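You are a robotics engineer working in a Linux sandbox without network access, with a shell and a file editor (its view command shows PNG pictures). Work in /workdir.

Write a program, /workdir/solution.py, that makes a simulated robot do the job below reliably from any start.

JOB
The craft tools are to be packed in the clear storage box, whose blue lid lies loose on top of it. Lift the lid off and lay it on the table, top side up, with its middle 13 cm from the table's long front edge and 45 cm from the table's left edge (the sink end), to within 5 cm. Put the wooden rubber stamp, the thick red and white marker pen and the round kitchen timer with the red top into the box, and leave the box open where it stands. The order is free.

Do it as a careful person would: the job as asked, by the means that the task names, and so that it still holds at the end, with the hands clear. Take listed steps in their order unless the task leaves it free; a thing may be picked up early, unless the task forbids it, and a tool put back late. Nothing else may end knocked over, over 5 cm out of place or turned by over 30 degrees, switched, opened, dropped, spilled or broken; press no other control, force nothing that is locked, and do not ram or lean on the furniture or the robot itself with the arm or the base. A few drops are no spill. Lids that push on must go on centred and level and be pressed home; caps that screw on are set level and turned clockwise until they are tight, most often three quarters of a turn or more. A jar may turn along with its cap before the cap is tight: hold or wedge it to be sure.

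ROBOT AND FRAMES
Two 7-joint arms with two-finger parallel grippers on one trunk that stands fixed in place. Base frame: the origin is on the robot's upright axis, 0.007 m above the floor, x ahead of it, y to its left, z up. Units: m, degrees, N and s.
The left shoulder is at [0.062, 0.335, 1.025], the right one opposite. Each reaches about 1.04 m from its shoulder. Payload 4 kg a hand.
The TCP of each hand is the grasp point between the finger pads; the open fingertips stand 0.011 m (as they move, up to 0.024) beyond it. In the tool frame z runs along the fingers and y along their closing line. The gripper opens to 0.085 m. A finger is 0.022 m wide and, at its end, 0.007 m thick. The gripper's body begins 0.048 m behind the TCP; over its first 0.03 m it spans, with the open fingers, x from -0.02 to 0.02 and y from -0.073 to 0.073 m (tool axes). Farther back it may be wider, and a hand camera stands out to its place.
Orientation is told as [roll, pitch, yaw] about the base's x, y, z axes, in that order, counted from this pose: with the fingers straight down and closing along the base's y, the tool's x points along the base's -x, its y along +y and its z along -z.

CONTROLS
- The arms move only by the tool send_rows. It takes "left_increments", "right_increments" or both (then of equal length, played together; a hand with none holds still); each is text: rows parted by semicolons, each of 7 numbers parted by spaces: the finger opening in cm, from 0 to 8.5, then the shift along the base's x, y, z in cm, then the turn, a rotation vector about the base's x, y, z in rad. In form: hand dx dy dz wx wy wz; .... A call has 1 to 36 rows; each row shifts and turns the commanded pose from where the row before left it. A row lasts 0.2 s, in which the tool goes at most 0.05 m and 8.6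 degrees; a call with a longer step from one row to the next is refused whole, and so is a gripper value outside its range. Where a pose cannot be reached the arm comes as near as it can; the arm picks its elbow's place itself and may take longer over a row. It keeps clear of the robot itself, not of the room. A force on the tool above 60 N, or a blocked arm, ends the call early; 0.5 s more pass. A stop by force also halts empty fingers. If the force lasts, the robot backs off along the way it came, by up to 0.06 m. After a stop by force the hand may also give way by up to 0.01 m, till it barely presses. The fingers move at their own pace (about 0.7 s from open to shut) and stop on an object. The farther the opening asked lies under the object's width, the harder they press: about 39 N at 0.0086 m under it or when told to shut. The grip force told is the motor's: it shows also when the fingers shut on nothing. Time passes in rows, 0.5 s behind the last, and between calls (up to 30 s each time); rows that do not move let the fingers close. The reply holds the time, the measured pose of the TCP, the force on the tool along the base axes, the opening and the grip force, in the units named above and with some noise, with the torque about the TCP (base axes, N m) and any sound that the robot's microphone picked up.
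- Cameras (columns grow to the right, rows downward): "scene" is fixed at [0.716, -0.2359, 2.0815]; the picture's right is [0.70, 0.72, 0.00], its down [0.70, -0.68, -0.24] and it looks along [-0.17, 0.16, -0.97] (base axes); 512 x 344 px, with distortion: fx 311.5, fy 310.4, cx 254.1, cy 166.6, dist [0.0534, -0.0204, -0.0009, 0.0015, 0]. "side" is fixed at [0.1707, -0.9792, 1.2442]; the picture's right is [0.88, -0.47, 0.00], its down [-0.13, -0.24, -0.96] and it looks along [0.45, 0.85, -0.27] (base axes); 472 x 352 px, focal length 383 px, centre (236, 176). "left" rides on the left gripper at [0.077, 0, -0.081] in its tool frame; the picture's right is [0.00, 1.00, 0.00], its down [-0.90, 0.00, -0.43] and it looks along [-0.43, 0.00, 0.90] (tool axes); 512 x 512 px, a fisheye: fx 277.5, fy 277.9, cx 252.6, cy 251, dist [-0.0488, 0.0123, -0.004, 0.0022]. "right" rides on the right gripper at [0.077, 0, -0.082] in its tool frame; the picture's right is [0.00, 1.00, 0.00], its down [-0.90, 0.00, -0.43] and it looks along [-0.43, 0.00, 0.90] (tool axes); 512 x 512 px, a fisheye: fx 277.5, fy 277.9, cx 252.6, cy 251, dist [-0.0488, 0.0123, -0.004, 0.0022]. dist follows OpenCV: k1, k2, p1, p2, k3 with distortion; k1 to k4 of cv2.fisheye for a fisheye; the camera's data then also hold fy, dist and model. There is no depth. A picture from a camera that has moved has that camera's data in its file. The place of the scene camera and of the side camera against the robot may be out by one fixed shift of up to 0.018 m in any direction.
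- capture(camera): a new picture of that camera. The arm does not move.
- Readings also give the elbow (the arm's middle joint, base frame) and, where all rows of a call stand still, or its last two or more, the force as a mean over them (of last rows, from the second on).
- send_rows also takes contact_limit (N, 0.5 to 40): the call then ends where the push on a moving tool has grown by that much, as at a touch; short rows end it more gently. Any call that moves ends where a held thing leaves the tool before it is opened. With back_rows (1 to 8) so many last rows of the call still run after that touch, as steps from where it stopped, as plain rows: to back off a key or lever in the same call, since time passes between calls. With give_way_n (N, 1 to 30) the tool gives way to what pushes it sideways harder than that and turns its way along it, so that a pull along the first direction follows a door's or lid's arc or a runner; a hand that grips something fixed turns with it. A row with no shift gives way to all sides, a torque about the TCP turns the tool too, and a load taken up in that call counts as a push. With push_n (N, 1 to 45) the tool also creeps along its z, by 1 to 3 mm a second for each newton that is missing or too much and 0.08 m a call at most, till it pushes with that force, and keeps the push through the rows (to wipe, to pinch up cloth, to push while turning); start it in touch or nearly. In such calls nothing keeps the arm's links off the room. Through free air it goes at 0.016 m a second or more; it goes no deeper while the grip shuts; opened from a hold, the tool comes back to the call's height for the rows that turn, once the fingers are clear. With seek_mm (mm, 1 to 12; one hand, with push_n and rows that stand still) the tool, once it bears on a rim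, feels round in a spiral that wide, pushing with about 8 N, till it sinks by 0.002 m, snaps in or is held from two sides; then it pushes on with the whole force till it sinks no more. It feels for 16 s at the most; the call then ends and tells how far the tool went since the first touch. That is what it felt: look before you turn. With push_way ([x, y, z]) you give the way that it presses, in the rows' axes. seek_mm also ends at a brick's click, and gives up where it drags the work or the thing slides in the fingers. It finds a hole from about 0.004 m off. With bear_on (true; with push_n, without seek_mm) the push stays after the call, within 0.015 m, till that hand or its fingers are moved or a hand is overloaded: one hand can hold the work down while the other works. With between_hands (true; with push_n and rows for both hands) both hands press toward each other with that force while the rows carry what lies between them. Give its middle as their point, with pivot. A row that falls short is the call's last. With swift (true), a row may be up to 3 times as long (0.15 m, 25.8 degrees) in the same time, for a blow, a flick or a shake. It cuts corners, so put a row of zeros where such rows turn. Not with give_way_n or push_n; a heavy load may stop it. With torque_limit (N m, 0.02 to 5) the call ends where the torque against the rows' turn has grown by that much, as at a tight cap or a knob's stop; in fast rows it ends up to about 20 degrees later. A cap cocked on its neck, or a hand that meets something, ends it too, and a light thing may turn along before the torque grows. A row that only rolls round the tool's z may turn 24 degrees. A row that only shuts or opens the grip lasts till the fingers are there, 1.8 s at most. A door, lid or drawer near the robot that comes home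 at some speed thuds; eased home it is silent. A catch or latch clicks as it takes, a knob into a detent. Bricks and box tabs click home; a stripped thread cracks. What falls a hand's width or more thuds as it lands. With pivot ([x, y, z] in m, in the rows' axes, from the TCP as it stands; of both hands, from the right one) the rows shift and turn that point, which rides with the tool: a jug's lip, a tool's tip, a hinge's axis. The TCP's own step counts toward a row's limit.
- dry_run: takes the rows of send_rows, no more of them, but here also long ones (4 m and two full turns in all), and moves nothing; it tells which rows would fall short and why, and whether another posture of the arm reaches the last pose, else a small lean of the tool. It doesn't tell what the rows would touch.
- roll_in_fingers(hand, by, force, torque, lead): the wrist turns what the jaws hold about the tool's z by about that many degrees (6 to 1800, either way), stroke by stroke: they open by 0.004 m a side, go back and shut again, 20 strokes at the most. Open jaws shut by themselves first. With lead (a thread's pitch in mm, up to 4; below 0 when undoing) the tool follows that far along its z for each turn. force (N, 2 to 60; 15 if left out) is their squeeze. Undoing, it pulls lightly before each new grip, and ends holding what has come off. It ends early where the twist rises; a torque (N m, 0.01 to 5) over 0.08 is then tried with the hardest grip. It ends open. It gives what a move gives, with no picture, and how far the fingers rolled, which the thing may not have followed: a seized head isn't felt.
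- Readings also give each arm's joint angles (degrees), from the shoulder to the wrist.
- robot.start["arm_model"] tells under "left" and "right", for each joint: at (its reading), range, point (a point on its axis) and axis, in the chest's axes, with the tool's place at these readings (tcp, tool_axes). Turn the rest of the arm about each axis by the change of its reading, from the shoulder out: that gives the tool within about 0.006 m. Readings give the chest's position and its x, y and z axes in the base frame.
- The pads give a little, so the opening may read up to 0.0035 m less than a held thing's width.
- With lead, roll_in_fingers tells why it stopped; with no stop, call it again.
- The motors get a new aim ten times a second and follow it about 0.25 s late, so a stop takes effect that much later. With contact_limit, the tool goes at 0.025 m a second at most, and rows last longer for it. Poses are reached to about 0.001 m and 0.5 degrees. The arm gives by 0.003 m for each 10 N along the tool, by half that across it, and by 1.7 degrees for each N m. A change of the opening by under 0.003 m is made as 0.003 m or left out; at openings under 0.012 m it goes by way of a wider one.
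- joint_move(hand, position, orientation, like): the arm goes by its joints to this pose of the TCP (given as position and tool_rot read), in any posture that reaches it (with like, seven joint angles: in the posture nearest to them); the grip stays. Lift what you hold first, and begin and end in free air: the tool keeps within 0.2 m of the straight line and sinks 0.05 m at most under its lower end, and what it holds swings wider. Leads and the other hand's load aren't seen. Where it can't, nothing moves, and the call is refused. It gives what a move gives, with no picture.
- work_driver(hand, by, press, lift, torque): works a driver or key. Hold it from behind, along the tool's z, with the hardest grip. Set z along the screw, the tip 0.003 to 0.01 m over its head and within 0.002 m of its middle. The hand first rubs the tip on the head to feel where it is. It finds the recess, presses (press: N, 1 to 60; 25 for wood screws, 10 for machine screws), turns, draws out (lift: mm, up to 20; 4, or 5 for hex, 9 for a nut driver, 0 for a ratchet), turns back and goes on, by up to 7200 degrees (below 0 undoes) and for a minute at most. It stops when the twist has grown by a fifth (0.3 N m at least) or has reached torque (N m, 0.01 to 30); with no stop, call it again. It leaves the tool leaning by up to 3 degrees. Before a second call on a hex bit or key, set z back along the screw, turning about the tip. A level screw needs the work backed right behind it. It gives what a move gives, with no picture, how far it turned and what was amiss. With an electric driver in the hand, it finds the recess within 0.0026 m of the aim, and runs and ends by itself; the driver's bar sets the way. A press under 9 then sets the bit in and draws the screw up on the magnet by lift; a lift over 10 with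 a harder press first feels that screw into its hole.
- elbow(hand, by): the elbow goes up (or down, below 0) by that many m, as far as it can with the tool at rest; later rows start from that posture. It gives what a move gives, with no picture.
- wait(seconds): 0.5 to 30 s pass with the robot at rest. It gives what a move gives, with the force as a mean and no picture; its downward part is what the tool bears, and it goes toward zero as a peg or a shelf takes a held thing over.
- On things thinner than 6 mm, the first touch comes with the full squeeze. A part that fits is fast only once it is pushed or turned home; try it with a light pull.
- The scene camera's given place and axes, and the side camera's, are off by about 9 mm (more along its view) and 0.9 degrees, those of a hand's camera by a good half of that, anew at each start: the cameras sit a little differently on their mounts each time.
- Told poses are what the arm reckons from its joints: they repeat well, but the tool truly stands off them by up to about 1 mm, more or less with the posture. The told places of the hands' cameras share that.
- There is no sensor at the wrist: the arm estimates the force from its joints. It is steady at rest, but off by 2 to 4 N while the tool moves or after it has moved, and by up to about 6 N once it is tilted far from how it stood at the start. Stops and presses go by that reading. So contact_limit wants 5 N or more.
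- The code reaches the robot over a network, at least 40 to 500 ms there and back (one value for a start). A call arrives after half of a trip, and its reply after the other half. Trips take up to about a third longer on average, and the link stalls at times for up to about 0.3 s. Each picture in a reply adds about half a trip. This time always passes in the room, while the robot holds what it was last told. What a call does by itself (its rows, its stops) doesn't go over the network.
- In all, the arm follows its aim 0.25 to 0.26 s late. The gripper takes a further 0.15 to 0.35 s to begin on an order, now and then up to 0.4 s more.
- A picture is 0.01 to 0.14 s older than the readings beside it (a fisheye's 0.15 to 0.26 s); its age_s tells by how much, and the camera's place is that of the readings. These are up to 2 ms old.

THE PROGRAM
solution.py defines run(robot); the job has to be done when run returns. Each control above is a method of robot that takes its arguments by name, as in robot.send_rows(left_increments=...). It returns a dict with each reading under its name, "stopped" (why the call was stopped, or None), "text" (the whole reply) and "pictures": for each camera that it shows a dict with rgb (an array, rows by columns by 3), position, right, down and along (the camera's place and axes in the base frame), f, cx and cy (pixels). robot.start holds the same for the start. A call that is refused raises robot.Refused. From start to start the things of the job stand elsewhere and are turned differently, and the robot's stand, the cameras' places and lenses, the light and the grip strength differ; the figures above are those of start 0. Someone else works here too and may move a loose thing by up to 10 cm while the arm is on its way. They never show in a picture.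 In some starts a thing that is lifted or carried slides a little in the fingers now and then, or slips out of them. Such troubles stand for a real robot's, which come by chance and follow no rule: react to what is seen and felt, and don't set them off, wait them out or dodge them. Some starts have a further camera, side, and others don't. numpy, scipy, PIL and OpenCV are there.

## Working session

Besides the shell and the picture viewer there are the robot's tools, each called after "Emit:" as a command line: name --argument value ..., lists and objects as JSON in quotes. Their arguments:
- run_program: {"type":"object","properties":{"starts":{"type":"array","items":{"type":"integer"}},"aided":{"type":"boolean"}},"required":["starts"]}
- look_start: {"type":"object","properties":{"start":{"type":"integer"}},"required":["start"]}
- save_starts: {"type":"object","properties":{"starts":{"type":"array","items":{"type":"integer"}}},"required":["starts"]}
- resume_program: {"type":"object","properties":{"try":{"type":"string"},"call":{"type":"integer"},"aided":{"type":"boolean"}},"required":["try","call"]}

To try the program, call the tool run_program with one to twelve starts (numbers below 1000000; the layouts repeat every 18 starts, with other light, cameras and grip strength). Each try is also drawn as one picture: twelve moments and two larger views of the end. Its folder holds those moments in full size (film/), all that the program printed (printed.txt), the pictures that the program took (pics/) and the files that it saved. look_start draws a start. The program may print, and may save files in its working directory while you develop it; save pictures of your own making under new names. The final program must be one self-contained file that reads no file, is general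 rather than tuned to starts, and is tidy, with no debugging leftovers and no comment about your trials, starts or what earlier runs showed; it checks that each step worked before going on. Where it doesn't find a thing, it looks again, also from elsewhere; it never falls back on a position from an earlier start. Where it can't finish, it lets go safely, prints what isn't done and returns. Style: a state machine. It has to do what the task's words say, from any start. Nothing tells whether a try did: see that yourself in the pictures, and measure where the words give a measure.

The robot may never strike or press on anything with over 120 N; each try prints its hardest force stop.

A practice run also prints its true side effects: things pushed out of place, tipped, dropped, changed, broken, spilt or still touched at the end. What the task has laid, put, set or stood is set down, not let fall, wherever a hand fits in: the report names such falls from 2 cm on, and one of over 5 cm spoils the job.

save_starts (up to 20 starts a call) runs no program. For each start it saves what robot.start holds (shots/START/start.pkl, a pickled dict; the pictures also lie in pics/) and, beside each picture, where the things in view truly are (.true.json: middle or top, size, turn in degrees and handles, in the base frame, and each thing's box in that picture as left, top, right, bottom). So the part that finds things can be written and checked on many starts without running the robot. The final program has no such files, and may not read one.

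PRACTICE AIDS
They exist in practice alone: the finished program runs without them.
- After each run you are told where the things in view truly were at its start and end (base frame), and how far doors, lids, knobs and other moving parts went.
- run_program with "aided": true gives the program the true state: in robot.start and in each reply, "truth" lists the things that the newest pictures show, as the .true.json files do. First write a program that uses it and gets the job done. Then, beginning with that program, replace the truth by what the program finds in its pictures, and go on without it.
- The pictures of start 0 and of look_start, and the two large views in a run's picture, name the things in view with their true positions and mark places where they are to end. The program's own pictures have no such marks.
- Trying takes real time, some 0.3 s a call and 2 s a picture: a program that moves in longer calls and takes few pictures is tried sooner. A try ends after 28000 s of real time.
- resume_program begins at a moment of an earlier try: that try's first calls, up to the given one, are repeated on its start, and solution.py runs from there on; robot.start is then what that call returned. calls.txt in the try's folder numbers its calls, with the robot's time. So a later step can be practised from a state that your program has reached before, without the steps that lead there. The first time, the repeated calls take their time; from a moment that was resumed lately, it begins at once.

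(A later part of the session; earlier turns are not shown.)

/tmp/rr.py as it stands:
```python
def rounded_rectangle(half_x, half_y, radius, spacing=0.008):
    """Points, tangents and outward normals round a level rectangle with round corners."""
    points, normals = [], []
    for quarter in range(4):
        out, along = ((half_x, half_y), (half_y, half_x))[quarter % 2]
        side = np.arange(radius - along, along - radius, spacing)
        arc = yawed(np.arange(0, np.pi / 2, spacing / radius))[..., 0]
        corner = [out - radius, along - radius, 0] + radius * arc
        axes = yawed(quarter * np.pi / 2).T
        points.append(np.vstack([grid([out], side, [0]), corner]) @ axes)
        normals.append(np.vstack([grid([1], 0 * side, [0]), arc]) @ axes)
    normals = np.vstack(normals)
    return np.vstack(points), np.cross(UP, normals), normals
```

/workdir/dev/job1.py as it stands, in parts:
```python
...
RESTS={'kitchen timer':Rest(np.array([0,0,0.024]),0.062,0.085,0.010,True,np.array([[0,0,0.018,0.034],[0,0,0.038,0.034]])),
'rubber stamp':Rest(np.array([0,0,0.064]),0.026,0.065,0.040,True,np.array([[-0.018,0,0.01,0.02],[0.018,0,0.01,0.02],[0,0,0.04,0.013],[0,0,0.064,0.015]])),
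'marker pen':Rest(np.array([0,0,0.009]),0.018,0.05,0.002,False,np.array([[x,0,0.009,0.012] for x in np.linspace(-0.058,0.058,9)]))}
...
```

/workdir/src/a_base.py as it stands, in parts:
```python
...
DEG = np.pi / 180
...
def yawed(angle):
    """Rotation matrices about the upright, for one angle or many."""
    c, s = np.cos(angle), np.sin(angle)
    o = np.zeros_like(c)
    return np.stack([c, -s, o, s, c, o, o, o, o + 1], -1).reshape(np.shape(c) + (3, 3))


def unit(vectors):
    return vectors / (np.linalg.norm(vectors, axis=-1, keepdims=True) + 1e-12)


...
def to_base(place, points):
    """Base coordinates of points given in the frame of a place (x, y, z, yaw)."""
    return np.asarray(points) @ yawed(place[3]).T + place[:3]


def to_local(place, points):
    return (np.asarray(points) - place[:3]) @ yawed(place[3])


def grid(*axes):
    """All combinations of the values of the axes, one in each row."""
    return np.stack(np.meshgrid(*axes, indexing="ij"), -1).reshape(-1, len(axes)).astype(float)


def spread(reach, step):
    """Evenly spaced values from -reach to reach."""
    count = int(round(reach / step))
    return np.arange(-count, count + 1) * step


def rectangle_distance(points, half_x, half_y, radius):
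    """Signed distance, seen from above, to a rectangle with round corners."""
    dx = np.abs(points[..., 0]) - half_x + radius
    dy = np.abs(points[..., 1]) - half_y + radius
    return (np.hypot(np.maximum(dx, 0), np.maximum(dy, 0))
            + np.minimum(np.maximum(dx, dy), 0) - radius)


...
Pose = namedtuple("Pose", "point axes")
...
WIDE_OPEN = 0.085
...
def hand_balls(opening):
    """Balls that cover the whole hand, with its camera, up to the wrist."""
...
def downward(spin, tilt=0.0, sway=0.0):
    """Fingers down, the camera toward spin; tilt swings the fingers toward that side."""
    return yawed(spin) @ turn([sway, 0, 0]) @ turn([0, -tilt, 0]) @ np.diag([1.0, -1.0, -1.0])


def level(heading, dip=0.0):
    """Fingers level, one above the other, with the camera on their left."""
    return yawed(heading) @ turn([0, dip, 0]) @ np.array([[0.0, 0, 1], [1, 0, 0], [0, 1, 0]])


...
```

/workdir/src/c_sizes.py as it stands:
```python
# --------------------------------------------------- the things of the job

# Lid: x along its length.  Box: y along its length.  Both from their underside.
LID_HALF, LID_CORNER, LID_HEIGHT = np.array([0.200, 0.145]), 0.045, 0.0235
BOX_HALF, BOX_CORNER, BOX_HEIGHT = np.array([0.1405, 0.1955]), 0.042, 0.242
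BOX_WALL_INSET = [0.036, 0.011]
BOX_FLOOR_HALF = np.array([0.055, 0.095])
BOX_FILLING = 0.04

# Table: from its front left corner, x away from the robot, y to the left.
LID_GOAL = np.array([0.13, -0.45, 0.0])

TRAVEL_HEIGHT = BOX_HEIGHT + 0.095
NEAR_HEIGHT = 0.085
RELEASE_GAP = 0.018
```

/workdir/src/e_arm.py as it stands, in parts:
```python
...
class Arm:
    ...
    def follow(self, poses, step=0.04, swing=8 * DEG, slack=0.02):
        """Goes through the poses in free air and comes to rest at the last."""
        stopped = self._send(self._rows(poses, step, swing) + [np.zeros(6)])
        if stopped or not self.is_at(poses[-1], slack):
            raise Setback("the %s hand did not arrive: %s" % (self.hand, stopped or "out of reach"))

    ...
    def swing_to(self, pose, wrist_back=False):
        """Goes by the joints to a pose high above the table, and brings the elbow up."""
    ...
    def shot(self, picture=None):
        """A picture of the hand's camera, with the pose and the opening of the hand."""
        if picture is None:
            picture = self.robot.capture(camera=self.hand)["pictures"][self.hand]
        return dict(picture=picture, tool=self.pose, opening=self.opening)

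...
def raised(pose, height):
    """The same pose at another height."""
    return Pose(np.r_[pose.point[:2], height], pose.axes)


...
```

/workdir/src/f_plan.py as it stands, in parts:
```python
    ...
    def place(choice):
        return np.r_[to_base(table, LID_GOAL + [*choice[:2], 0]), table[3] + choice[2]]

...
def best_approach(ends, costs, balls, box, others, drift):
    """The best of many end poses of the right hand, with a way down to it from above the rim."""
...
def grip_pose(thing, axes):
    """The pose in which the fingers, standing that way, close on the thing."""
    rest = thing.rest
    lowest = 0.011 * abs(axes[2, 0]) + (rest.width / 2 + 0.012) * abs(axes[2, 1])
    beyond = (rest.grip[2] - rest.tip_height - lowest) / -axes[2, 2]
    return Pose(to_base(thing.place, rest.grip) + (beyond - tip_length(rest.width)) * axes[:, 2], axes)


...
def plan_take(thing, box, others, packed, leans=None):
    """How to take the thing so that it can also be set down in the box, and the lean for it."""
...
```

```bash
cd /workdir && cat src/f_plan.py dev/job1.py
```

```text
# ------------------------------------------------------- plans for the lid

def wrist_room(pose):
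    """How much room the left wrist has from the robot's own shoulders, post and plate."""
    wrist = wrist_of(pose)
    rooms = [np.linalg.norm(wrist - SHOULDER["left"]) - 0.26,
             np.linalg.norm(wrist[:2] - SHOULDER["right"][:2]) - 0.155,
             wrist[0] - np.interp(wrist[1], [-0.15, -0.11, 0.3, 0.5], [0.005, 0.03, 0.03, -0.3])]
    if wrist[2] < 0.88:
        rooms.append(max(wrist[0] - 0.21, wrist[1] - 0.53))
    return min(rooms)


def lid_hold(lid, aside, slant, depth):
    """The level hand at the lid's near end, with the TCP that deep past the edge."""
    return Pose(to_base(lid, [depth - LID_HALF[0], aside, LID_HEIGHT / 2]), level(lid[3] + slant))


def full_depth(slant):
    """The depth at which the lid's edge all but meets the palm; only then is it held level."""
    return 0.048 * np.cos(slant) - 0.02 * abs(np.sin(slant)) - 0.004


def finger_depth(slant):
    """How far the fingertips reach past the lid's edge in a full grip."""
    return full_depth(slant) + 0.022 * np.cos(slant) + 0.011 * abs(np.sin(slant))


def lid_sag(slant):
    """How far the lid's far end can sag, till its panel rests on the lower fingertip."""
    return 2 * LID_HALF[0] * np.sin(np.arctan2(0.02, finger_depth(slant)))


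def with_wrist_room(pose):
    """The pose, turned about the upright by the least that gives the wrist room."""
    angles = sorted(spread(70 * DEG, DEG), key=abs)
    poses = [Pose(pose.point, yawed(angle) @ pose.axes) for angle in angles]
    return max(poses, key=lambda turned: min(wrist_room(turned), 0))


def choose_lid_hold(lid):
    """Where along the near end, and at what slant, the hand takes the lid."""
    def cost(choice):
        aside, slant = choice
        room = wrist_room(lid_hold(lid, aside, slant, full_depth(slant)))
        lever = aside * np.cos(slant) + 0.17 * np.sin(slant)
        return 100 * max(0.005 - room, 0) + abs(slant) + 8 * abs(lever)
    return min(grid(spread(0.07, 0.01), spread(40 * DEG, 2 * DEG)), key=cost)


def moved_along(pose, start, end):
    """The pose of a hand whose load has gone from one place to another."""
    return Pose(to_base(end, to_local(start, pose.point)), yawed(end[3] - start[3]) @ pose.axes)


def backed_off(pose):
    return shifted(pose, -0.085 * pose.axes[:, 2])


def choose_lid_rest(table, box, lid, hold):
    """A place at the goal that leaves room for the lid, the lower finger and the wrist."""
    outline = rounded_rectangle(*LID_HALF, LID_CORNER)[0]

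    def place(choice):
        return np.r_[to_base(table, LID_GOAL + [*choice[:2], 0]), table[3] + choice[2]]

    def cost(choice):
        pose = moved_along(hold, lid, place(choice))
        to_box = rectangle_distance(to_local(box, to_base(place(choice), outline)),
                                    *BOX_HALF, BOX_CORNER).min()
        to_table = -to_local(table, pose.point + 0.026 * pose.axes[:, 2])[0]
        room = min(map(wrist_room, (pose, backed_off(pose), shifted(pose, 0.14 * UP))))
        lacks = np.maximum([0.02 - to_box, 0.02 - to_table, -room], 0)
        return lacks @ [3, 2, 10] + np.hypot(*choice[:2]) + 0.02 * abs(choice[2])

    choices = grid([-0.012, -0.02], [0, 0.008, 0.016, 0.024], np.arange(-60, -3, 2) * DEG)
    return place(min(choices, key=cost))


def way_round_shoulder(start, goal, count=12):
    """Poses of the level left hand on which its wrist passes in front of the shoulder."""
    poses, twist = [], turn_between(start.axes, goal.axes)
    for part in np.arange(1, count) / count:
        axes = turn(part * twist) @ start.axes
        wrist = (1 - part) * wrist_of(start) + part * wrist_of(goal) - SHOULDER["left"]
        lacking = 0.27 ** 2 - wrist[1] ** 2 - wrist[2] ** 2
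        if lacking > 0:
            wrist[0] = max(wrist[0], np.sqrt(lacking))
        poses.append(Pose(SHOULDER["left"] + wrist + HAND_LENGTH * axes[:, 2], axes))
    return poses + [goal]


# ----------------------------------------------------- plans for the tools

Approach = namedtuple("Approach", "cost room end near high")


def box_distance(box, points):
    """Distance to the walls and the rim of the box, from inside or outside."""
    local = to_local(box, points)
    height = local[..., 2]
    aside = rectangle_distance(local, *BOX_HALF, BOX_CORNER)
    inset = np.interp(height, [0, BOX_HEIGHT], BOX_WALL_INSET)
    wall = np.hypot(aside + inset, np.maximum(height - BOX_HEIGHT, 0)) - 0.004
    rim = np.hypot(aside + 0.007, height - BOX_HEIGHT + 0.008) - 0.010
    return np.minimum(wall, rim)


def free_room(poses, balls, box, others):
    """For each of many poses, the least gap from the balls to the box and the other things."""
    centres = poses.point[:, None] + balls[:, :3] @ poses.axes.transpose(0, 2, 1)
    gaps = box_distance(box, centres)
    for thing in others:
        for ball in thing.balls():
            gaps = np.minimum(gaps, np.linalg.norm(centres - ball[:3], axis=-1) - ball[3])
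    return (gaps - balls[:, 3]).min(1)


def best_approach(ends, costs, balls, box, others, drift):
    """The best of many end poses of the right hand, with a way down to it from above the rim."""
    wrists = wrist_of(ends) - SHOULDER["right"]
    spins = np.arctan2(ends.axes[:, 1, 0], ends.axes[:, 0, 0])
    rolls = np.abs(spins - np.arctan2(wrists[:, 1], wrists[:, 0]))
    usable = ((np.linalg.norm(wrists, axis=1) < FULL_REACH - 0.004)
              & (np.maximum(rolls, np.abs(spins)) < 150 * DEG))
    if not usable.any():
        return None
    ends = Pose(ends.point[usable], ends.axes[usable])
    near = ends.point + NEAR_HEIGHT * UP
    high = ends.point * [1, 1, 0] + drift + (box[2] + TRAVEL_HEIGHT) * UP
    points = [ends.point + (near - ends.point) * part for part in (0.33, 0.67, 1)]
    points += [near + (high - near) * part for part in np.arange(1, 7) / 6]
    way = [ends] + [leaned_to_reach("right", Pose(point, ends.axes)) for point in points]
    room = np.min([free_room(poses, balls, box, others) for poses in way], 0)
    costs = costs[usable] + 0.1 * rolls[usable] + 4 * np.exp(-room / 0.01)
    best = costs.argmin()
    stops = [Pose(poses.point[best], poses.axes[best]) for poses in (way[0], way[3], way[-1])]
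    return Approach(costs[best], room[best], *stops)


def grip_pose(thing, axes):
    """The pose in which the fingers, standing that way, close on the thing."""
    rest = thing.rest
    lowest = 0.011 * abs(axes[2, 0]) + (rest.width / 2 + 0.012) * abs(axes[2, 1])
    beyond = (rest.grip[2] - rest.tip_height - lowest) / -axes[2, 2]
    return Pose(to_base(thing.place, rest.grip) + (beyond - tip_length(rest.width)) * axes[:, 2], axes)


def plan_put(thing, hold, box, packed, coarse=False):
    """Where in the box the thing, taken in that pose, is set down."""
    balls = thing.balls()
    middle = np.r_[balls[:, :2].mean(0), thing.place[2]]
    balls[:, :3] = (balls[:, :3] - hold.point) @ hold.axes
    balls = np.vstack([balls, hand_balls(min(thing.rest.width + RELEASE_GAP, WIDE_OPEN))])
    fine = 1 if coarse else 2
    choices = grid(spread(0.04, 0.04 / fine), spread(0.08, 0.04 / fine), np.arange(0, 360, 20) * DEG)
    spots = to_base(box, np.c_[choices[:, :2], np.full(len(choices), BOX_FILLING)])
    turns = yawed(choices[:, 2])
    ends = Pose(spots + turns @ (hold.point - middle), turns @ hold.axes)
    lying = spots[:, None] + (thing.balls()[:, :3] - middle) @ turns.transpose(0, 2, 1)
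    outside = rectangle_distance(to_local(box, lying), *BOX_FLOOR_HALF, 0).max(1)
    costs = 60 * np.maximum(outside, 0) - 5 * np.abs(choices[:, 1]) * (len(packed) < 2)
    return best_approach(ends, costs, balls, box, packed, np.zeros(3))


def plan_take(thing, box, others, packed, leans=None):
    """How to take the thing so that it can also be set down in the box, and the lean for it."""
    rest = thing.rest
    spins = np.arange(0, 360, 10) * DEG if rest.any_way else thing.place[3] + np.array([0, np.pi])
    local = to_local(box, thing.place[:3])
    away = unit(np.r_[local[:2] - np.clip(local[:2], -0.8 * BOX_HALF, 0.8 * BOX_HALF), 0])
    drift = yawed(box[3]) @ away * max(0.13 - rectangle_distance(local, *BOX_HALF, BOX_CORNER), 0)
    plans = []
    for lean in leans or grid([0, 10, 20, 30, -10, -20], [0, -7, 7, -14, 14]) * DEG:
        ends = [grip_pose(thing, downward(spin, *lean)) for spin in spins]
        ends = Pose(*map(np.array, zip(*ends)))
        costs = np.full(len(spins), 1.5 * lean[0] ** 2 + 3 * abs(lean[1]) + 15 * lean[1] ** 2)
        take = best_approach(ends, costs, hand_balls(rest.opening), box, others, drift)
        if take:
            plans.append((take, lean))
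    best = None
    for take, lean in sorted(plans, key=lambda plan: plan[0].cost)[:4]:
        put = leans or plan_put(thing, take.end, box, packed, coarse=True)
        if put:
            take = take if leans else take._replace(cost=take.cost + put.cost)
            if best is None or take.cost < best[0].cost:
                best = take, lean
    return best


import pickle
Rest=namedtuple('Rest','grip width opening tip_height any_way balls')
RESTS={'kitchen timer':Rest(np.array([0,0,0.024]),0.062,0.085,0.010,True,np.array([[0,0,0.018,0.034],[0,0,0.038,0.034]])),
'rubber stamp':Rest(np.array([0,0,0.064]),0.026,0.065,0.040,True,np.array([[-0.018,0,0.01,0.02],[0.018,0,0.01,0.02],[0,0,0.04,0.013],[0,0,0.064,0.015]])),
'marker pen':Rest(np.array([0,0,0.009]),0.018,0.05,0.002,False,np.array([[x,0,0.009,0.012] for x in np.linspace(-0.058,0.058,9)]))}
class Thing:
    def __init__(s,name,place): s.name=name; s.place=place; s.rest=RESTS[name]
    def balls(s): return np.c_[to_base(s.place,s.rest.balls[:,:3]),s.rest.balls[:,3]]
class Spy:
    def __init__(s,r): s.r=r; s.start=r.start; s.Refused=r.Refused; s.T={}; s.read=dict(r.start); s.log=[]; s.note(r.start); s.tag='start'; s.n=0
    def note(s,rep):
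        for t in rep.get('truth',[]): s.T[t['name']]=t
    def __getattr__(s,name):
        def call(**kw):
            rep=getattr(s.r,name)(**kw); s.n+=1; s.note(rep); s.read.update(rep)
            if name=='capture':
                c=kw['camera']; s.log.append(dict(tag=s.tag,camera=c,picture=rep['pictures'][c],truth=rep.get('truth'),read={k:v for k,v in s.read.items() if k.startswith(c)}))
            elif name!='dry_run':
                h=kw.get('hand') or ('left' if 'left_increments' in kw else 'right')
                t={t['name']:t for t in rep.get('truth',[])}.get(getattr(s,'watch',''),{})
                print(s.n,s.tag,h[0],rep['time_s'],rep[h+'_position'],'F',rep[h+'_wrist_force'],rep[h+'_opening'],rep[h+'_grasp_force'],t.get('centre'),t.get('yaw'),t.get('tilt'),(rep['stopped'] or '')[:90],[ (k,v) for k,v in rep.items() if 'sound' in k or 'heard' in k or 'micro' in k] or '')
            return rep
        return call
    def place(s,n):
        t=s.T[n]; y=t['yaw']*DEG
        if n=='storage box': y+=np.pi/2
        return np.array([*t['centre'][:2],t['foot_top_z'][0],wrap(y,np.pi)])
def run(robot):
    r=Spy(robot)
    try: job(r)
    except (Setback,robot.Refused) as e: print('FAIL',e)
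    finally:
        pickle.dump(dict(log=r.log,start=r.start),open('log.pkl','wb')); print(' '*2500)
def job(r):
    rd=dict(r.start); L=Arm(r,'left',rd); R=Arm(r,'right',rd)
    lid=r.place('box lid'); box=r.place('storage box'); r.watch='box lid'
    r.tag='R1'; R.swing_to(viewpoint('right',[lid[0]-0.17,lid[1]-0.25,1.33])); R.shot()
    r.tag='R2'; R.follow(R.way_to(viewpoint('right',[lid[0]+0.04,-0.5,1.22]))); R.shot()
    r.tag='L1'; L.swing_to(viewpoint('left',[lid[0]-0.17,lid[1]+0.22,1.33])); L.shot()
    r.tag='L2'; L.follow(L.way_to(viewpoint('left',[lid[0]+0.05,lid[1]+0.40,1.28]))); L.shot()
    r.tag='L3'; L.follow(L.way_to(viewpoint('left',[lid[0]-0.12,0.72,1.28]))); L.shot()
    r.tag='L4'; L.follow(L.way_to(viewpoint('left',[lid[0]-0.20,lid[1]+0.0,1.33]))); L.shot()
    leaf=r.T.get('wooden table leaf'); print('leaf',leaf)
    if leaf is None: leaf=dict(top=[box[0],0.1,box[2]],yaw=-90)
    table=np.array([*leaf['top'],wrap((leaf['yaw']+90)*DEG,np.pi)]); table[:3]=to_base(table,[-0.15,0.83,0])
    lid=r.place('box lid'); box=r.place('storage box')
    aside,slant=choose_lid_hold(lid); print('hold',aside,slant/DEG)
    pre=with_wrist_room(lid_hold(lid,aside,slant,-0.033))
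    r.tag='pre'; L.swing_to(raised(pre,1.19),True); L.follow([raised(pre,pre.point[2]+0.07)]); L.shot()
    L.asked_opening=0.06; L.follow([pre]); r.tag='edge'; L.shot()
    lid=r.place('box lid'); box=r.place('storage box')
    over=LID_HALF[0]-BOX_HALF[0]+to_local(lid,box[:3])[0]; lack=finger_depth(slant)+0.008-over; print('overhang',over,lack)
    H=lambda *ds:[with_wrist_room(lid_hold(lid,aside,slant,d)) for d in ds]
    if lack>0:
        r.tag='draw'; L.follow(H(-0.015,0.002),0.012); L.set_opening(0); L.follow(H(0.002-lack/2,0.002-lack),0.008); L.set_opening(0.06); L.shot(); lid=r.place('box lid')
    r.tag='grip'; L.follow(H(0.005,full_depth(slant)/2+.003,full_depth(slant)),0.01); L.set_opening(0); hold=L.pose
    rest=choose_lid_rest(table,box,lid,hold); print('rest',rest,to_local(table,rest[:3]),(rest[3]-table[3])/DEG)
    end=moved_along(hold,lid,rest); hz=hold.point[2]+lid_sag(slant)+0.035
    r.tag='lift'; L.follow([raised(hold,hz)],0.012); L.shot()
    wide=shifted(end,[0,0.035,0.21])
    r.tag='carry'; L.follow(way_round_shoulder(L.pose,raised(wide,hz)),0.03,5*DEG)
    L.follow([wide,shifted(end,0.14*UP)],0.025); L.shot(); L.follow([shifted(end,0.04*UP)],0.01)
    r.tag='lay'; L.feel_along([raised(end,end.point[2]+0.001)],10); L.set_opening(0.06); L.follow([backed_off(L.pose)],0.015)
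    b=shifted(L.pose,[0,0.08,0]); hd=np.arctan2(b.axes[1,2],b.axes[0,2])
    L.follow([raised(b,table[2]+0.09),Pose(np.r_[b.point[:2],table[2]+0.3],level(hd,45*DEG))]); r.tag='laid'; L.shot()
    box=r.place('storage box')
    r.tag='B1'; R.follow(R.way_to(viewpoint('right',[box[0]-0.08,box[1]-0.1,1.3]))); R.shot()
    r.tag='B2'; R.follow(R.way_to(viewpoint('right',[box[0]-0.02,box[1]-0.32,1.23]))); R.shot()
    todo=list(RESTS); packed=[]
    for attempt in range(6):
        if not todo: break
        th={n:Thing(n,r.place(n)) for n in todo}
        plans={n:plan_take(th[n],box,[th[m] for m in todo if m!=n],packed) for n in todo}
        n=min(todo,key=lambda n:(-min(plans[n][0].room,0.02),todo.index(n))); take,lean=plans[n]; r.watch=n
        print('take',n,lean/DEG,take.room,take.cost,r.T[n])
        others=[th[m] for m in todo if m!=n]
        R.asked_opening=WIDE_OPEN
        r.tag='high '+n; R.follow(R.way_to(take.high)); R.shot()
        if np.linalg.norm(r.place(n)[:2]-th[n].place[:2])>0.005: print('MOVED high'); continue
        r.tag='near '+n; R.follow(R.way_to(take.near)); R.shot()
        if np.linalg.norm(r.place(n)[:2]-th[n].place[:2])>0.005: print('MOVED near'); R.follow(R.way_to(take.high)); continue
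        R.set_opening(th[n].rest.opening)
        r.tag='down '+n; R.feel_along([take.end]); R.set_opening(0); hold=R.pose
        put=plan_put(th[n],hold,box,packed); print('put',put.room,put.cost,to_local(box,put.end.point))
        try:
            r.tag='lift '+n; R.follow([take.near],0.02); R.shot(); R.follow(R.way_to(take.high),0.03)
            r.tag='carry '+n; R.follow(R.way_to(put.high),0.03); R.shot(); R.follow(R.way_to(put.near)+[raised(put.end,put.end.point[2]+0.025)],0.03)
            r.tag='put '+n; R.feel_along([raised(put.end,put.end.point[2]-0.04)]); at=R.pose
            R.set_opening(th[n].rest.width+RELEASE_GAP); R.follow([put.near],0.02); r.tag='done '+n; R.shot(); R.follow(R.way_to(put.high))
        except Setback as e:
            print('SETBACK',e); r.tag='lost '+n; R.shot(); R.follow([leaned_to_reach('right',raised(R.pose,box[2]+TRAVEL_HEIGHT))]); R.set_opening(WIDE_OPEN); R.shot(); r.capture(camera='scene'); print(r.T[n])
        p=r.place(n)
        if rectangle_distance(to_local(box,p[:3]),*BOX_HALF,0)<-0.03: todo.remove(n); packed.append(Thing(n,p))
    R.asked_opening=WIDE_OPEN
    r.tag='end'; R.follow(R.way_to(viewpoint('right',[box[0]-0.02,box[1]-0.05,1.25]))); R.shot()
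    print('todo',todo)
```

View /workdir/runs/011_start14/film.png

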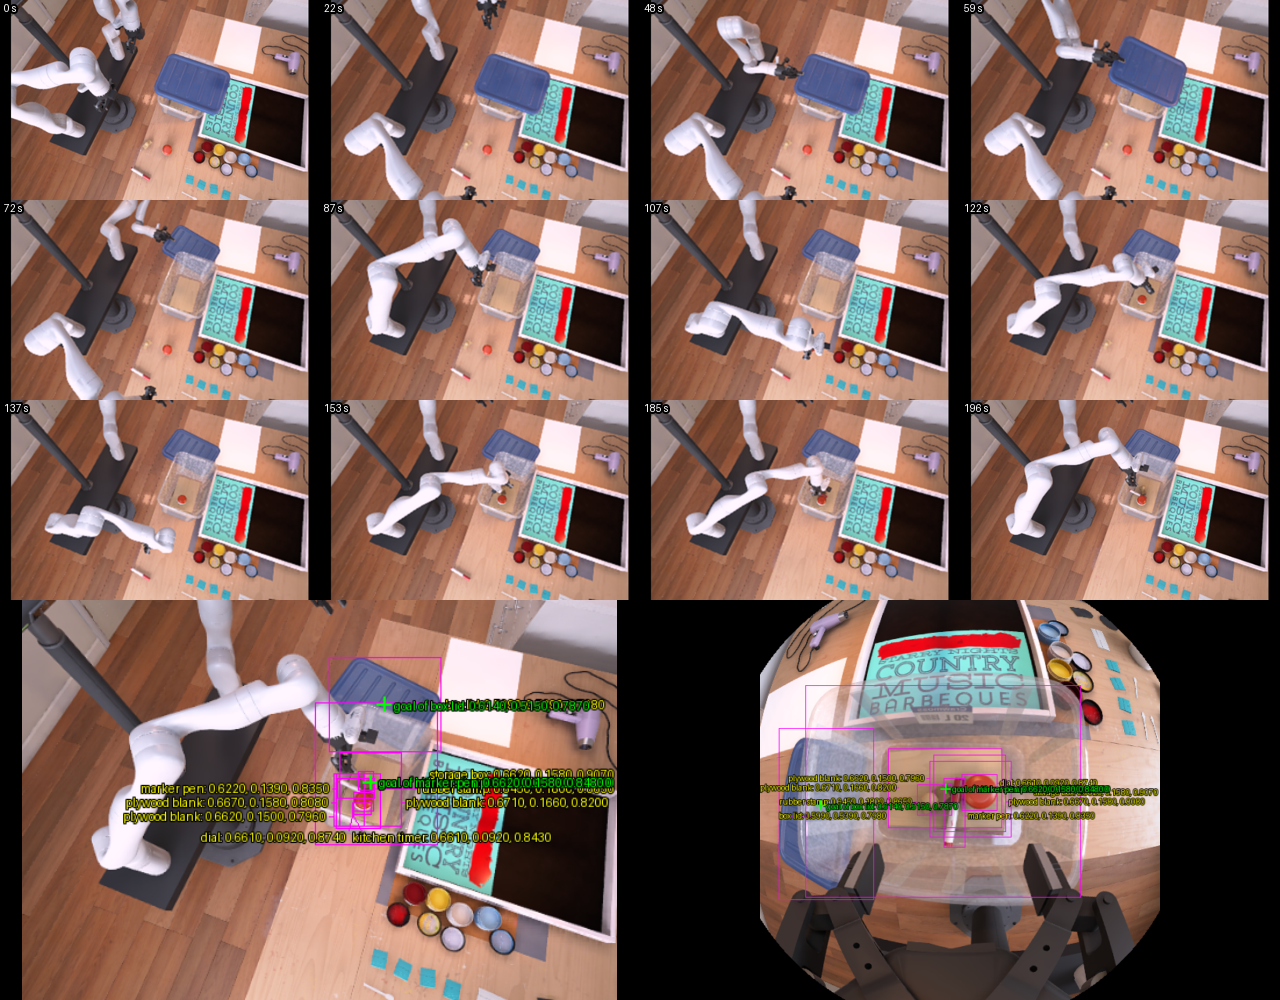

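```bash
cd /workdir && cp /tmp/rr.py src/c2_rr.py && ls runs/011_start14 runs/011_start14/pics | head -100; cat dev/mont.py dev/t_mount.py; cat runs/011_start15/printed.txt | head -40; nproc; free -g
```

```text
runs/011_start14:
calls.txt
film
film.png
log.pkl
pics
printed.txt
solution.py

runs/011_start14/pics:
000_left.json
000_left.png
000_right.json
000_right.png
000_scene.json
000_scene.png
000_side.json
000_side.png
003_right.json
003_right.png
005_right.json
005_right.png
008_left.json
008_left.png
010_left.json
010_left.png
013_left.json
013_left.png
015_left.json
015_left.png
019_left.json
019_left.png
021_left.json
021_left.png
027_left.json
027_left.png
033_left.json
033_left.png
037_left.json
037_left.png
045_left.json
045_left.png
048_right.json
048_right.png
050_right.json
050_right.png
052_right.json
052_right.png
055_right.json
055_right.png
061_right.json
061_right.png
065_right.json
065_right.png
071_right.json
071_right.png
075_right.json
075_right.png
077_right.json
077_right.png
084_right.json
084_right.png
088_right.json
088_right.png
094_right.json
094_right.png
097_right.json
097_right.png
100_right.json
100_right.png
106_right.json
106_right.png
109_right.json
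109_right.png
115_right.json
115_right.png
119_right.json
119_right.png
import sys
from PIL import Image
out=sys.argv[1]; n=int(sys.argv[2]); sc=float(sys.argv[3]); ims=[Image.open(f).convert('RGB') for f in sys.argv[4:]]
ims=[i.resize((int(i.width*sc),int(i.height*sc)),Image.LANCZOS) for i in ims]
w=max(i.width for i in ims);h=max(i.height for i in ims)
M=Image.new('RGB',(n*w,-(-len(ims)//n)*h))
for i,im in enumerate(ims): M.paste(im,((i%n)*w,(i//n)*h))
M.save(out)
import sys,glob,pickle,time
exec(open('src/a_base.py').read()+open('src/b_view.py').read())
np.set_printoptions(precision=1,suppress=True,linewidth=200)
def camera_mount(view,tip=0.011,th=0.0075,w=0.011):
    segs=[];inward=[]
    for s in (-1,1):
        i,o=s*view.opening/2,s*(view.opening/2+th)
        segs+=[((w,i,tip),(w,o,tip)),((w,i,tip),(-w,i,tip)),((-w,i,tip),(-w,i,tip-0.03)),((w,o,tip),(w,o,tip-0.009))]
        inward+=[(0,0,-1),(0,0,-1),(1,0,0),(0,-s*0.7,0)]
    pts,tan=strokes(segs,8); inward=np.repeat(inward,8,0)*0.0015
    pts=pts@view.tool.axes.T+view.tool.point; tan=tan@view.tool.axes.T; inward=inward@view.tool.axes.T
    grey=view.tone.mean(-1)
    def seen(m,p): return ((p-view.eye)@view.axes.T-m[:,None,:3])@yawed(m[:,3])@view.axes+view.eye
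    def score(m,k=1):
        d=view.sample(grey,seen(m,pts-k*inward))-view.sample(grey,seen(m,pts+k*inward))
        return np.tanh(d/0.5).mean(1)
    g=grid(spread(0.016,0.002),spread(0.016,0.002),spread(0.015,0.003),[0])
    m,_=climb(score,g[score(g,1.5).argmax()],[.001,.001,.001,0.01],1)
    return climb(lambda m:score(m,0.4),m,[.0004,.0004,.0004,0.004],2)
if __name__=='__main__':
  M=[]
  for f in sorted(glob.glob('shots/*/start.pkl')):
    st=pickle.load(open(f,'rb'))
    for h in ('left','right'):
        tool=Pose(np.array(st[h+'_position']),Rotation.from_euler('xyz',st[h+'_tool_rot'],degrees=True).as_matrix()@FINGERS_DOWN)
        v=View(st['pictures'][h],tool=tool,opening=st[h+'_opening']); m,s=camera_mount(v)
        M.append(np.r_[m*[1000,1000,1000,57.3],s*10,(v.eye-tool.point)@tool.axes*1000])
  M=np.array(M); print(M[:6]); print(M.mean(0),np.median(M,0),M.std(0),M.min(0),M.max(0),sep='\n')
1 R1 r 11.8 [0.2297, -0.1499, 1.2261] F [0.1, -0.5, 0.0] 0.085 0.0 [0.441, 0.1, 1.038] 4.0 0  
3 R2 r 15.1 [0.4399, -0.5003, 1.1154] F [1.1, -1.2, 0.0] 0.085 0.0 [0.441, 0.1, 1.038] 4.0 0  
5 L1 l 23.8 [0.2298, 0.32, 1.2258] F [1.7, 0.7, 0.1] 0.085 0.0 [0.441, 0.1, 1.038] 4.0 0  
7 L2 l 27.2 [0.4498, 0.5, 1.1768] F [0.1, -0.3, 0.2] 0.085 0.1 [0.441, 0.1, 1.038] 4.0 0  
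9 L3 l 30.6 [0.2786, 0.7196, 1.1754] F [-0.1, -1.6, 0.5] 0.085 0.1 [0.441, 0.1, 1.038] 4.0 0  
11 L4 l 35.2 [0.1994, 0.1001, 1.2261] F [0.6, -0.4, 0.1] 0.085 0.2 [0.441, 0.1, 1.038] 4.0 0  
leaf {'name': 'wooden table leaf', 'top': [0.464, 0.154, 0.784], 'size': [1.56, 0.27], 'yaw': -85.0}
hold -0.07 28.0
FAIL it found no way there; nothing moved
                                                                                                                                                                                                                                                                                                                                                                                                                                                                                                                                                                                                                                                                                                                                                                                                                                                                                                                                                                                                                                                                                                                                                                                                                                                                                                                                                                                                                                                                                                                                                                                                                                                                                                                                                                                                                                                                                                                                                                                                                                                                                                                                   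                                                                                                                                                                                                                                                                                                                                                                                                                                                                 
2
               total        used        free      shared  buff/cache   available
Mem:               3           0           3           0           0           3
Swap:              0           0           0
```

```bash
cd /workdir && P=runs/011_start14/pics; python dev/mont.py /tmp/m.png 4 0.8 $P/003_right.png $P/005_right.png $P/008_left.png $P/010_left.png $P/013_left.png $P/015_left.png $P/019_left.png $P/021_left.png $P/033_left.png $P/045_left.png $P/048_right.png $P/050_right.png
```

```text
(no output)
```

View /tmp/m.png

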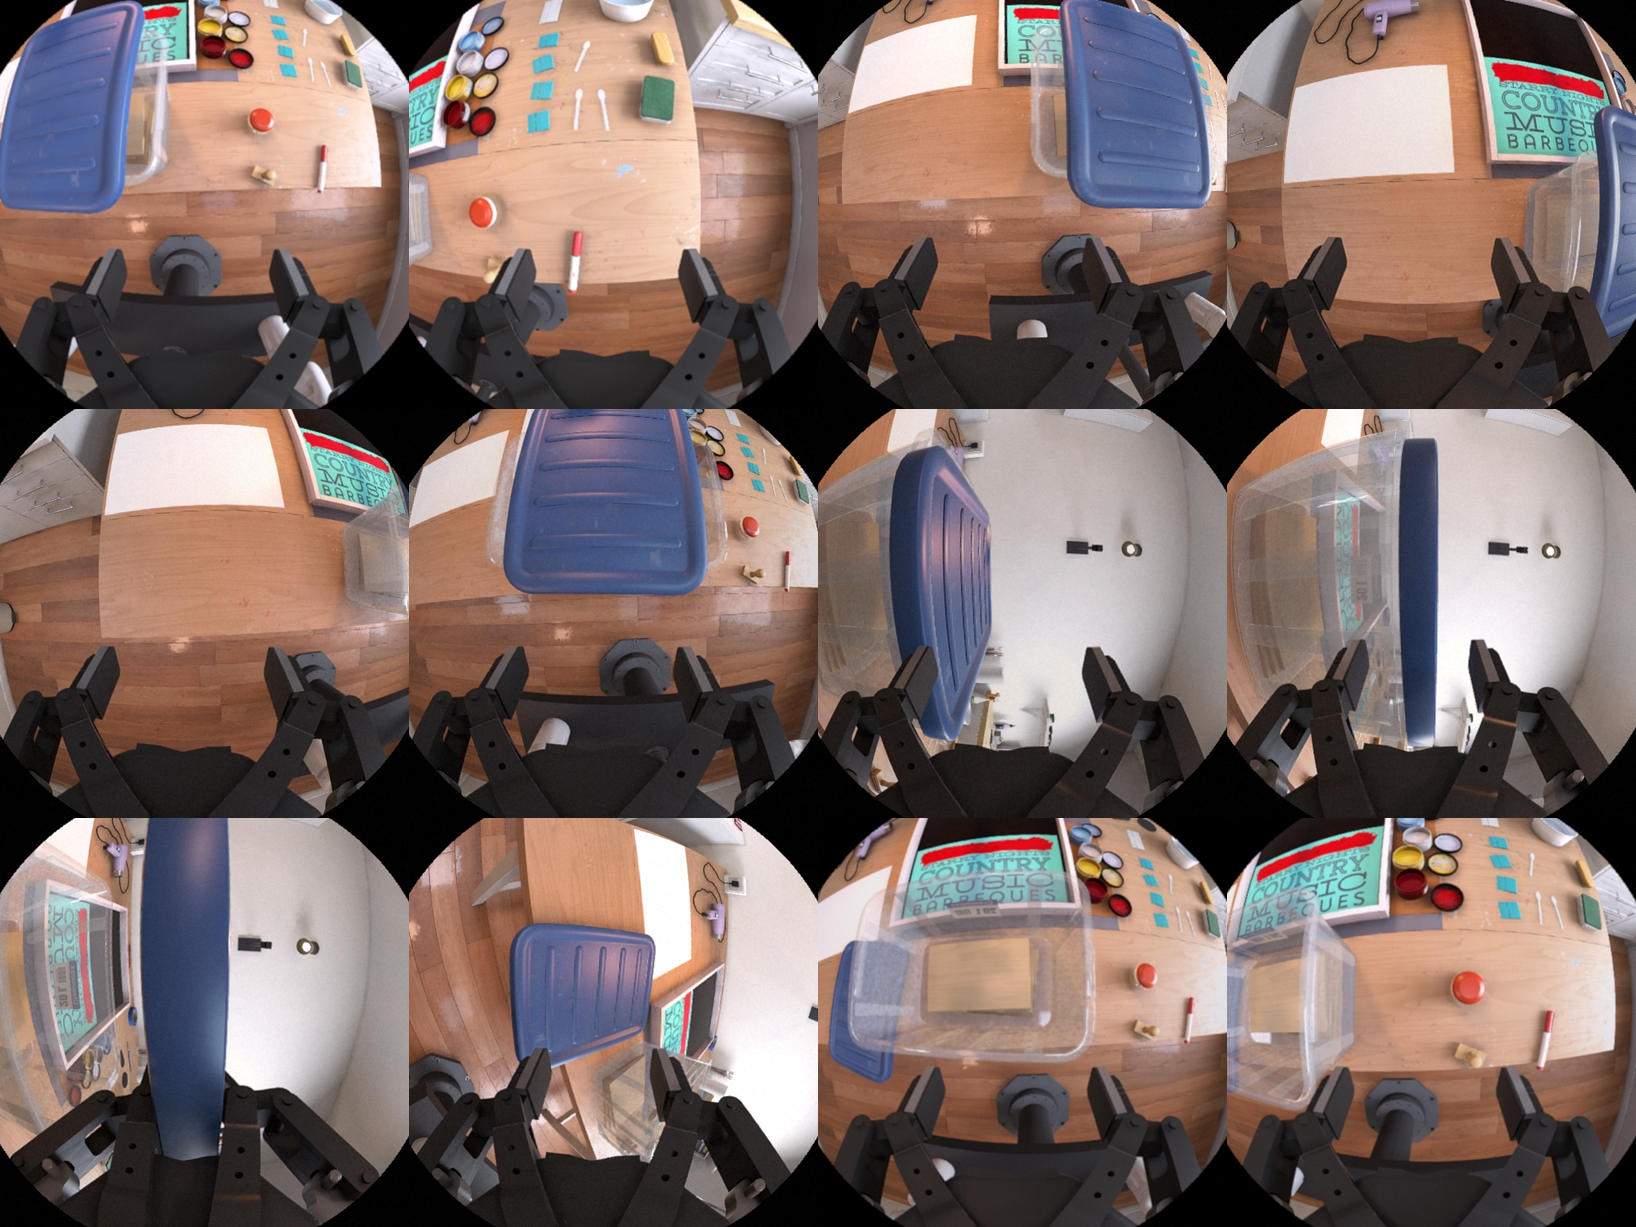

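```bash
cd /workdir && python - <<'EOF'
import re
s=open('src/f_plan.py').read()
i=s.index('def plan_put(')
s=s[:i]+'''def plan_take(thing, lean, box, others):
    """How the right hand, leaning that way, comes down on the thing."""
    rest = thing.rest
    spins = np.arange(0, 360, 10) * DEG if rest.any_way else thing.place[3] + np.array([0, np.pi])
    ends = Pose(*map(np.array, zip(*[grip_pose(thing, downward(spin, *lean)) for spin in spins])))
    costs = np.full(len(spins), 1.5 * lean[0] ** 2 + 3 * abs(lean[1]) + 15 * lean[1] ** 2)
    local = to_local(box, thing.place[:3])
    away = unit(np.r_[local[:2] - np.clip(local[:2], -0.8 * BOX_HALF, 0.8 * BOX_HALF), 0])
    drift = yawed(box[3]) @ away * max(0.13 - rectangle_distance(local, *BOX_HALF, BOX_CORNER), 0)
    return best_approach(ends, costs, hand_balls(rest.opening), box, others, drift)


def plan_put(thing, hold, box, packed, step=0.02):
    """Where in the box the thing, taken in that pose, is set down."""
    balls = thing.balls()
    middle = np.r_[balls[:, :2].mean(0), thing.place[2]]
    choices = grid(spread(0.04, step), spread(0.08, step), np.arange(0, 360, 20) * DEG)
    spots = to_base(box, np.c_[choices[:, :2], np.full(len(choices), BOX_FILLING)])
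    turns = yawed(choices[:, 2])
    ends = Pose(spots + turns @ (hold.point - middle), turns @ hold.axes)
    lying = spots[:, None] + (balls[:, :3] - middle) @ turns.transpose(0, 2, 1)
    outside = rectangle_distance(to_local(box, lying), *BOX_FLOOR_HALF, 0).max(1)
    costs = 60 * np.maximum(outside, 0) + 8 * np.abs(choices[:, 1] - BOX_SLOTS[thing.name])
    balls[:, :3] = (balls[:, :3] - hold.point) @ hold.axes
    balls = np.vstack([balls, hand_balls(min(thing.rest.width + RELEASE_GAP, WIDE_OPEN))])
    return best_approach(ends, costs, balls, box, packed, np.zeros(3))


def choose_take(thing, box, others, packed):
    """The way of taking the thing that serves best both on the table and in the box."""
    leans = grid([0, 10, 20, 30, -10, -20], [0, -7, 7, -14, 14]) * DEG
    takes = filter(None, (plan_take(thing, lean, box, others) for lean in leans))
    best, least = None, np.inf
    for take in sorted(takes, key=lambda plan: plan.cost):
        put = take.cost < least and plan_put(thing, take.end, box, packed, step=0.04)
        if put and take.cost + put.cost < least:
            best, least = take, take.cost + put.cost
    return best


'''
open('src/f_plan.py','w').write(s)
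s=open('src/c_sizes.py').read()
s=s.replace("BOX_FILLING = 0.04\n","BOX_FILLING = 0.04\nBOX_SLOTS = {\"marker pen\": 0.0, \"kitchen timer\": -0.08, \"rubber stamp\": 0.08}\n")
open('src/c_sizes.py','w').write(s)
s=open('dev/job1.py').read()
s=s.replace("r.tag='pre'; L.swing_to(raised(pre,1.19),True); L.follow([raised(pre,pre.point[2]+0.07)]); L.shot()",
"r.tag='pre'; L.swing_to(Pose(np.array([0.45,0.08,1.21]),level(0)),True); L.follow([raised(pre,1.19),raised(pre,pre.point[2]+0.07)]); L.shot(); print(rd['left_joint angles'])")
s=s.replace("todo=list(RESTS);","todo=list(BOX_SLOTS);")
s=s.replace("plans={n:plan_take(","plans={n:choose_take(")
s=s.replace("n=min(todo,key=lambda n:(-min(plans[n][0].room,0.02),todo.index(n))); take,lean=plans[n]; r.watch=n","n=min(todo,key=lambda n:(-min(plans[n].room,0.012),todo.index(n))); take=plans[n]; r.watch=n")
s=s.replace("print('take',n,lean/DEG,take.room","print('take',n,take.end.axes[:,2].round(2),take.room")
open('dev/job1.py','w').write(s)
EOF
cat > dev/build_aided.sh <<'EOF'
cat src/a_base.py src/b_view.py src/c_sizes.py src/c2_rr.py src/e_arm.py src/f_plan.py dev/job1.py > solution.py
EOF
sh dev/build_aided.sh; python -c "import solution"
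```

```text
(no output)
```

Emit:
run_program --starts '[15,1,2,3,4,5]' --aided true

```text
start 15: the program ran to its end; ended at 48 s after 14 calls; force stops 0; side effects: none; picture: runs/012_start15/film.png
truly, at the start (base frame, m): box lid middle [0.441, 0.1, 1.038], turned 4.0 degrees; kitchen timer middle [0.61, -0.399, 0.801], turned -110.0 degrees; storage box middle [0.461, 0.101, 0.905], turned -86.0 degrees; rubber stamp middle [0.605, -0.165, 0.823], turned 78.0 degrees; marker pen middle [0.413, -0.371, 0.793], turned -91.0 degrees; plywood blank middle [0.454, 0.093, 0.818], turned -83.0 degrees; plywood blank middle [0.457, 0.101, 0.806], turned -86.0 degrees; plywood blank middle [0.461, 0.109, 0.794], turned -89.0 degrees
truly, at the end (base frame, m): box lid middle [0.441, 0.1, 1.038], turned 4.0 degrees; wooden table leaf top [0.464, 0.154, 0.784], turned -85.0 degrees; kitchen timer middle [0.61, -0.399, 0.801], turned -110.0 degrees; storage box middle [0.461, 0.101, 0.905], turned -86.0 degrees; rubber stamp middle [0.605, -0.165, 0.823], turned 78.0 degrees; marker pen middle [0.413, -0.371, 0.793], turned -91.0 degrees; dial middle [0.61, -0.399, 0.832], turned to 0.0 degrees (shut 0.0, open 355.0); plywood blank middle [0.454, 0.093, 0.818], turned -83.0 degrees; plywood blank middle [0.457, 0.101, 0.806], turned -86.0 degrees; plywood blank middle [0.461, 0.109, 0.794], turned -89.0 degrees; stir stick middle [0.731, -0.461, 0.785], turned 12.0 degrees
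truly, parts that move: dial turns from 0 (shut) to 355 (open) degrees: 0 at the start, 0 to 0 on the way, 0 at the end

start 1: the program ran to its end; ended at 202 s after 90 calls; force stops 0; side effects: none; picture: runs/012_start1/film.png
truly, at the start (base frame, m): box lid middle [0.53, -0.122, 1.03], turned -8.0 degrees; wooden table leaf top [0.584, 0.011, 0.777], turned -95.0 degrees; kitchen timer middle [0.572, -0.507, 0.794], turned 31.0 degrees; storage box middle [0.55, -0.124, 0.897], turned -98.0 degrees; rubber stamp middle [0.452, -0.503, 0.815], turned 82.0 degrees; marker pen middle [0.598, -0.666, 0.786], turned -63.0 degrees; plywood blank middle [0.541, -0.131, 0.81], turned -95.0 degrees
truly, at the end (base frame, m): box lid middle [0.579, 0.393, 0.788], turned -21.0 degrees; wooden table leaf top [0.584, 0.011, 0.777], turned -95.0 degrees; kitchen timer middle [0.577, -0.209, 0.834], turned -169.0 degrees; storage box middle [0.55, -0.124, 0.897], turned -98.0 degrees; rubber stamp middle [0.522, -0.04, 0.855], turned 62.0 degrees; marker pen middle [0.551, -0.125, 0.825], turned 57.0 degrees; dial middle [0.577, -0.209, 0.864], turned to 0.0 degrees (shut 0.0, open 355.0); plywood blank middle [0.541, -0.131, 0.81], turned -95.0 degrees; plywood blank middle [0.546, -0.124, 0.798], turned -98.0 degrees; plywood blank middle [0.551, -0.116, 0.786], turned -101.0 degrees
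truly, parts that move: dial turns from 0 (shut) to 355 (open) degrees: 0 at the start, 0 to 0 on the way, 0 at the end

start 2: the program ran to its end; ended at 195 s after 95 calls; force stops 0; side effects: none; picture: runs/012_start2/film.png
truly, at the start (base frame, m): box lid middle [0.595, 0.05, 1.031], turned 179.0 degrees; kitchen timer middle [0.721, -0.276, 0.795], turned -73.0 degrees; storage box middle [0.575, 0.05, 0.899], turned 89.0 degrees; rubber stamp middle [0.707, -0.402, 0.817], turned -51.0 degrees; marker pen middle [0.583, -0.306, 0.787], turned -133.0 degrees
truly, at the end (base frame, m): box lid middle [0.562, 0.488, 0.79], turned 170.0 degrees; kitchen timer middle [0.614, -0.031, 0.835], turned 28.0 degrees; storage box middle [0.575, 0.05, 0.899], turned 89.0 degrees; rubber stamp middle [0.537, 0.13, 0.857], turned -52.0 degrees; marker pen middle [0.576, 0.05, 0.827], turned -113.0 degrees; dial middle [0.614, -0.031, 0.865], turned to 0.0 degrees (shut 0.0, open 355.0); plywood blank middle [0.583, 0.058, 0.812], turned 92.0 degrees; plywood blank middle [0.579, 0.05, 0.8], turned 89.0 degrees; plywood blank middle [0.575, 0.042, 0.788], turned 86.0 degrees
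truly, parts that move: dial turns from 0 (shut) to 355 (open) degrees: 0 at the start, 0 to 0 on the way, 0 at the end

start 3: the program ran to its end; ended at 196 s after 90 calls; force stops 0; side effects: none; picture: runs/012_start3/film.png
truly, at the start (base frame, m): box lid middle [0.607, 0.02, 1.036], turned 3.0 degrees; kitchen timer middle [0.547, -0.516, 0.799], turned -110.0 degrees; storage box middle [0.627, 0.021, 0.903], turned -87.0 degrees; rubber stamp middle [0.676, -0.244, 0.821], turned -51.0 degrees; marker pen middle [0.527, -0.388, 0.791], turned 164.0 degrees
truly, at the end (base frame, m): box lid middle [0.543, 0.47, 0.794], turned -13.0 degrees; kitchen timer middle [0.672, -0.057, 0.839], turned 51.0 degrees; storage box middle [0.627, 0.021, 0.903], turned -87.0 degrees; rubber stamp middle [0.583, 0.099, 0.861], turned -31.0 degrees; marker pen middle [0.626, 0.022, 0.831], turned -116.0 degrees; dial middle [0.672, -0.057, 0.87], turned to 0.1 degrees (shut 0.0, open 355.0); plywood blank middle [0.619, 0.013, 0.816], turned -84.0 degrees; plywood blank middle [0.623, 0.021, 0.804], turned -87.0 degrees; plywood blank middle [0.626, 0.029, 0.792], turned -90.0 degrees
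truly, parts that move: dial turns from 0 (shut) to 355 (open) degrees: 0 at the start, 0 to 0.1 on the way, 0.1 at the end

start 4: the program ran to its end; ended at 202 s after 95 calls; force stops 0; side effects: none; picture: runs/012_start4/film.png
truly, at the start (base frame, m): box lid middle [0.631, 0.019, 1.035], turned 172.0 degrees; wooden table leaf top [0.639, 0.117, 0.781], turned -89.0 degrees; kitchen timer middle [0.722, -0.48, 0.799], turned 143.0 degrees; storage box middle [0.611, 0.022, 0.902], turned 82.0 degrees; rubber stamp middle [0.685, -0.25, 0.82], turned -97.0 degrees; marker pen middle [0.582, -0.622, 0.79], turned 27.0 degrees
truly, at the end (base frame, m): box lid middle [0.594, 0.495, 0.793], turned 171.0 degrees; wooden table leaf top [0.639, 0.117, 0.781], turned -89.0 degrees; kitchen timer middle [0.639, -0.064, 0.838], turned -76.0 degrees; storage box middle [0.611, 0.022, 0.902], turned 82.0 degrees; rubber stamp middle [0.579, 0.106, 0.86], turned -117.0 degrees; marker pen middle [0.613, 0.021, 0.83], turned 67.0 degrees; dial middle [0.639, -0.064, 0.869], turned to 0.0 degrees (shut 0.0, open 355.0); plywood blank middle [0.62, 0.029, 0.815], turned 85.0 degrees; plywood blank middle [0.615, 0.022, 0.803], turned 82.0 degrees; plywood blank middle [0.61, 0.014, 0.791], turned 79.0 degrees
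truly, parts that move: dial turns from 0 (shut) to 355 (open) degrees: 0 at the start, 0 to 0 on the way, 0 at the end

start 5: the program ran to its end; ended at 192 s after 90 calls; force stops 0; side effects: none; picture: runs/012_start5/film.png
truly, at the start (base frame, m): box lid middle [0.568, 0.038, 1.041], turned -2.0 degrees; kitchen timer middle [0.736, -0.403, 0.804], turned -99.0 degrees; storage box middle [0.588, 0.037, 0.908], turned -92.0 degrees; rubber stamp middle [0.499, -0.278, 0.826], turned 163.0 degrees; marker pen middle [0.554, -0.51, 0.796], turned -58.0 degrees
truly, at the end (base frame, m): box lid middle [0.566, 0.447, 0.799], turned -15.0 degrees; wooden table leaf top [0.613, 0.06, 0.787], turned -89.0 degrees; kitchen timer middle [0.626, -0.044, 0.844], turned 121.0 degrees; storage box middle [0.588, 0.037, 0.908], turned -92.0 degrees; rubber stamp middle [0.551, 0.119, 0.866], turned 123.0 degrees; marker pen middle [0.589, 0.036, 0.836], turned 62.0 degrees; dial middle [0.626, -0.044, 0.875], turned to 0.0 degrees (shut 0.0, open 355.0); plywood blank middle [0.58, 0.03, 0.821], turned -89.0 degrees; plywood blank middle [0.584, 0.038, 0.809], turned -92.0 degrees; plywood blank middle [0.588, 0.045, 0.797], turned -95.0 degrees
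truly, parts that move: dial turns from 0 (shut) to 355 (open) degrees: 0 at the start, 0 to 0.1 on the way, 0 at the end
```

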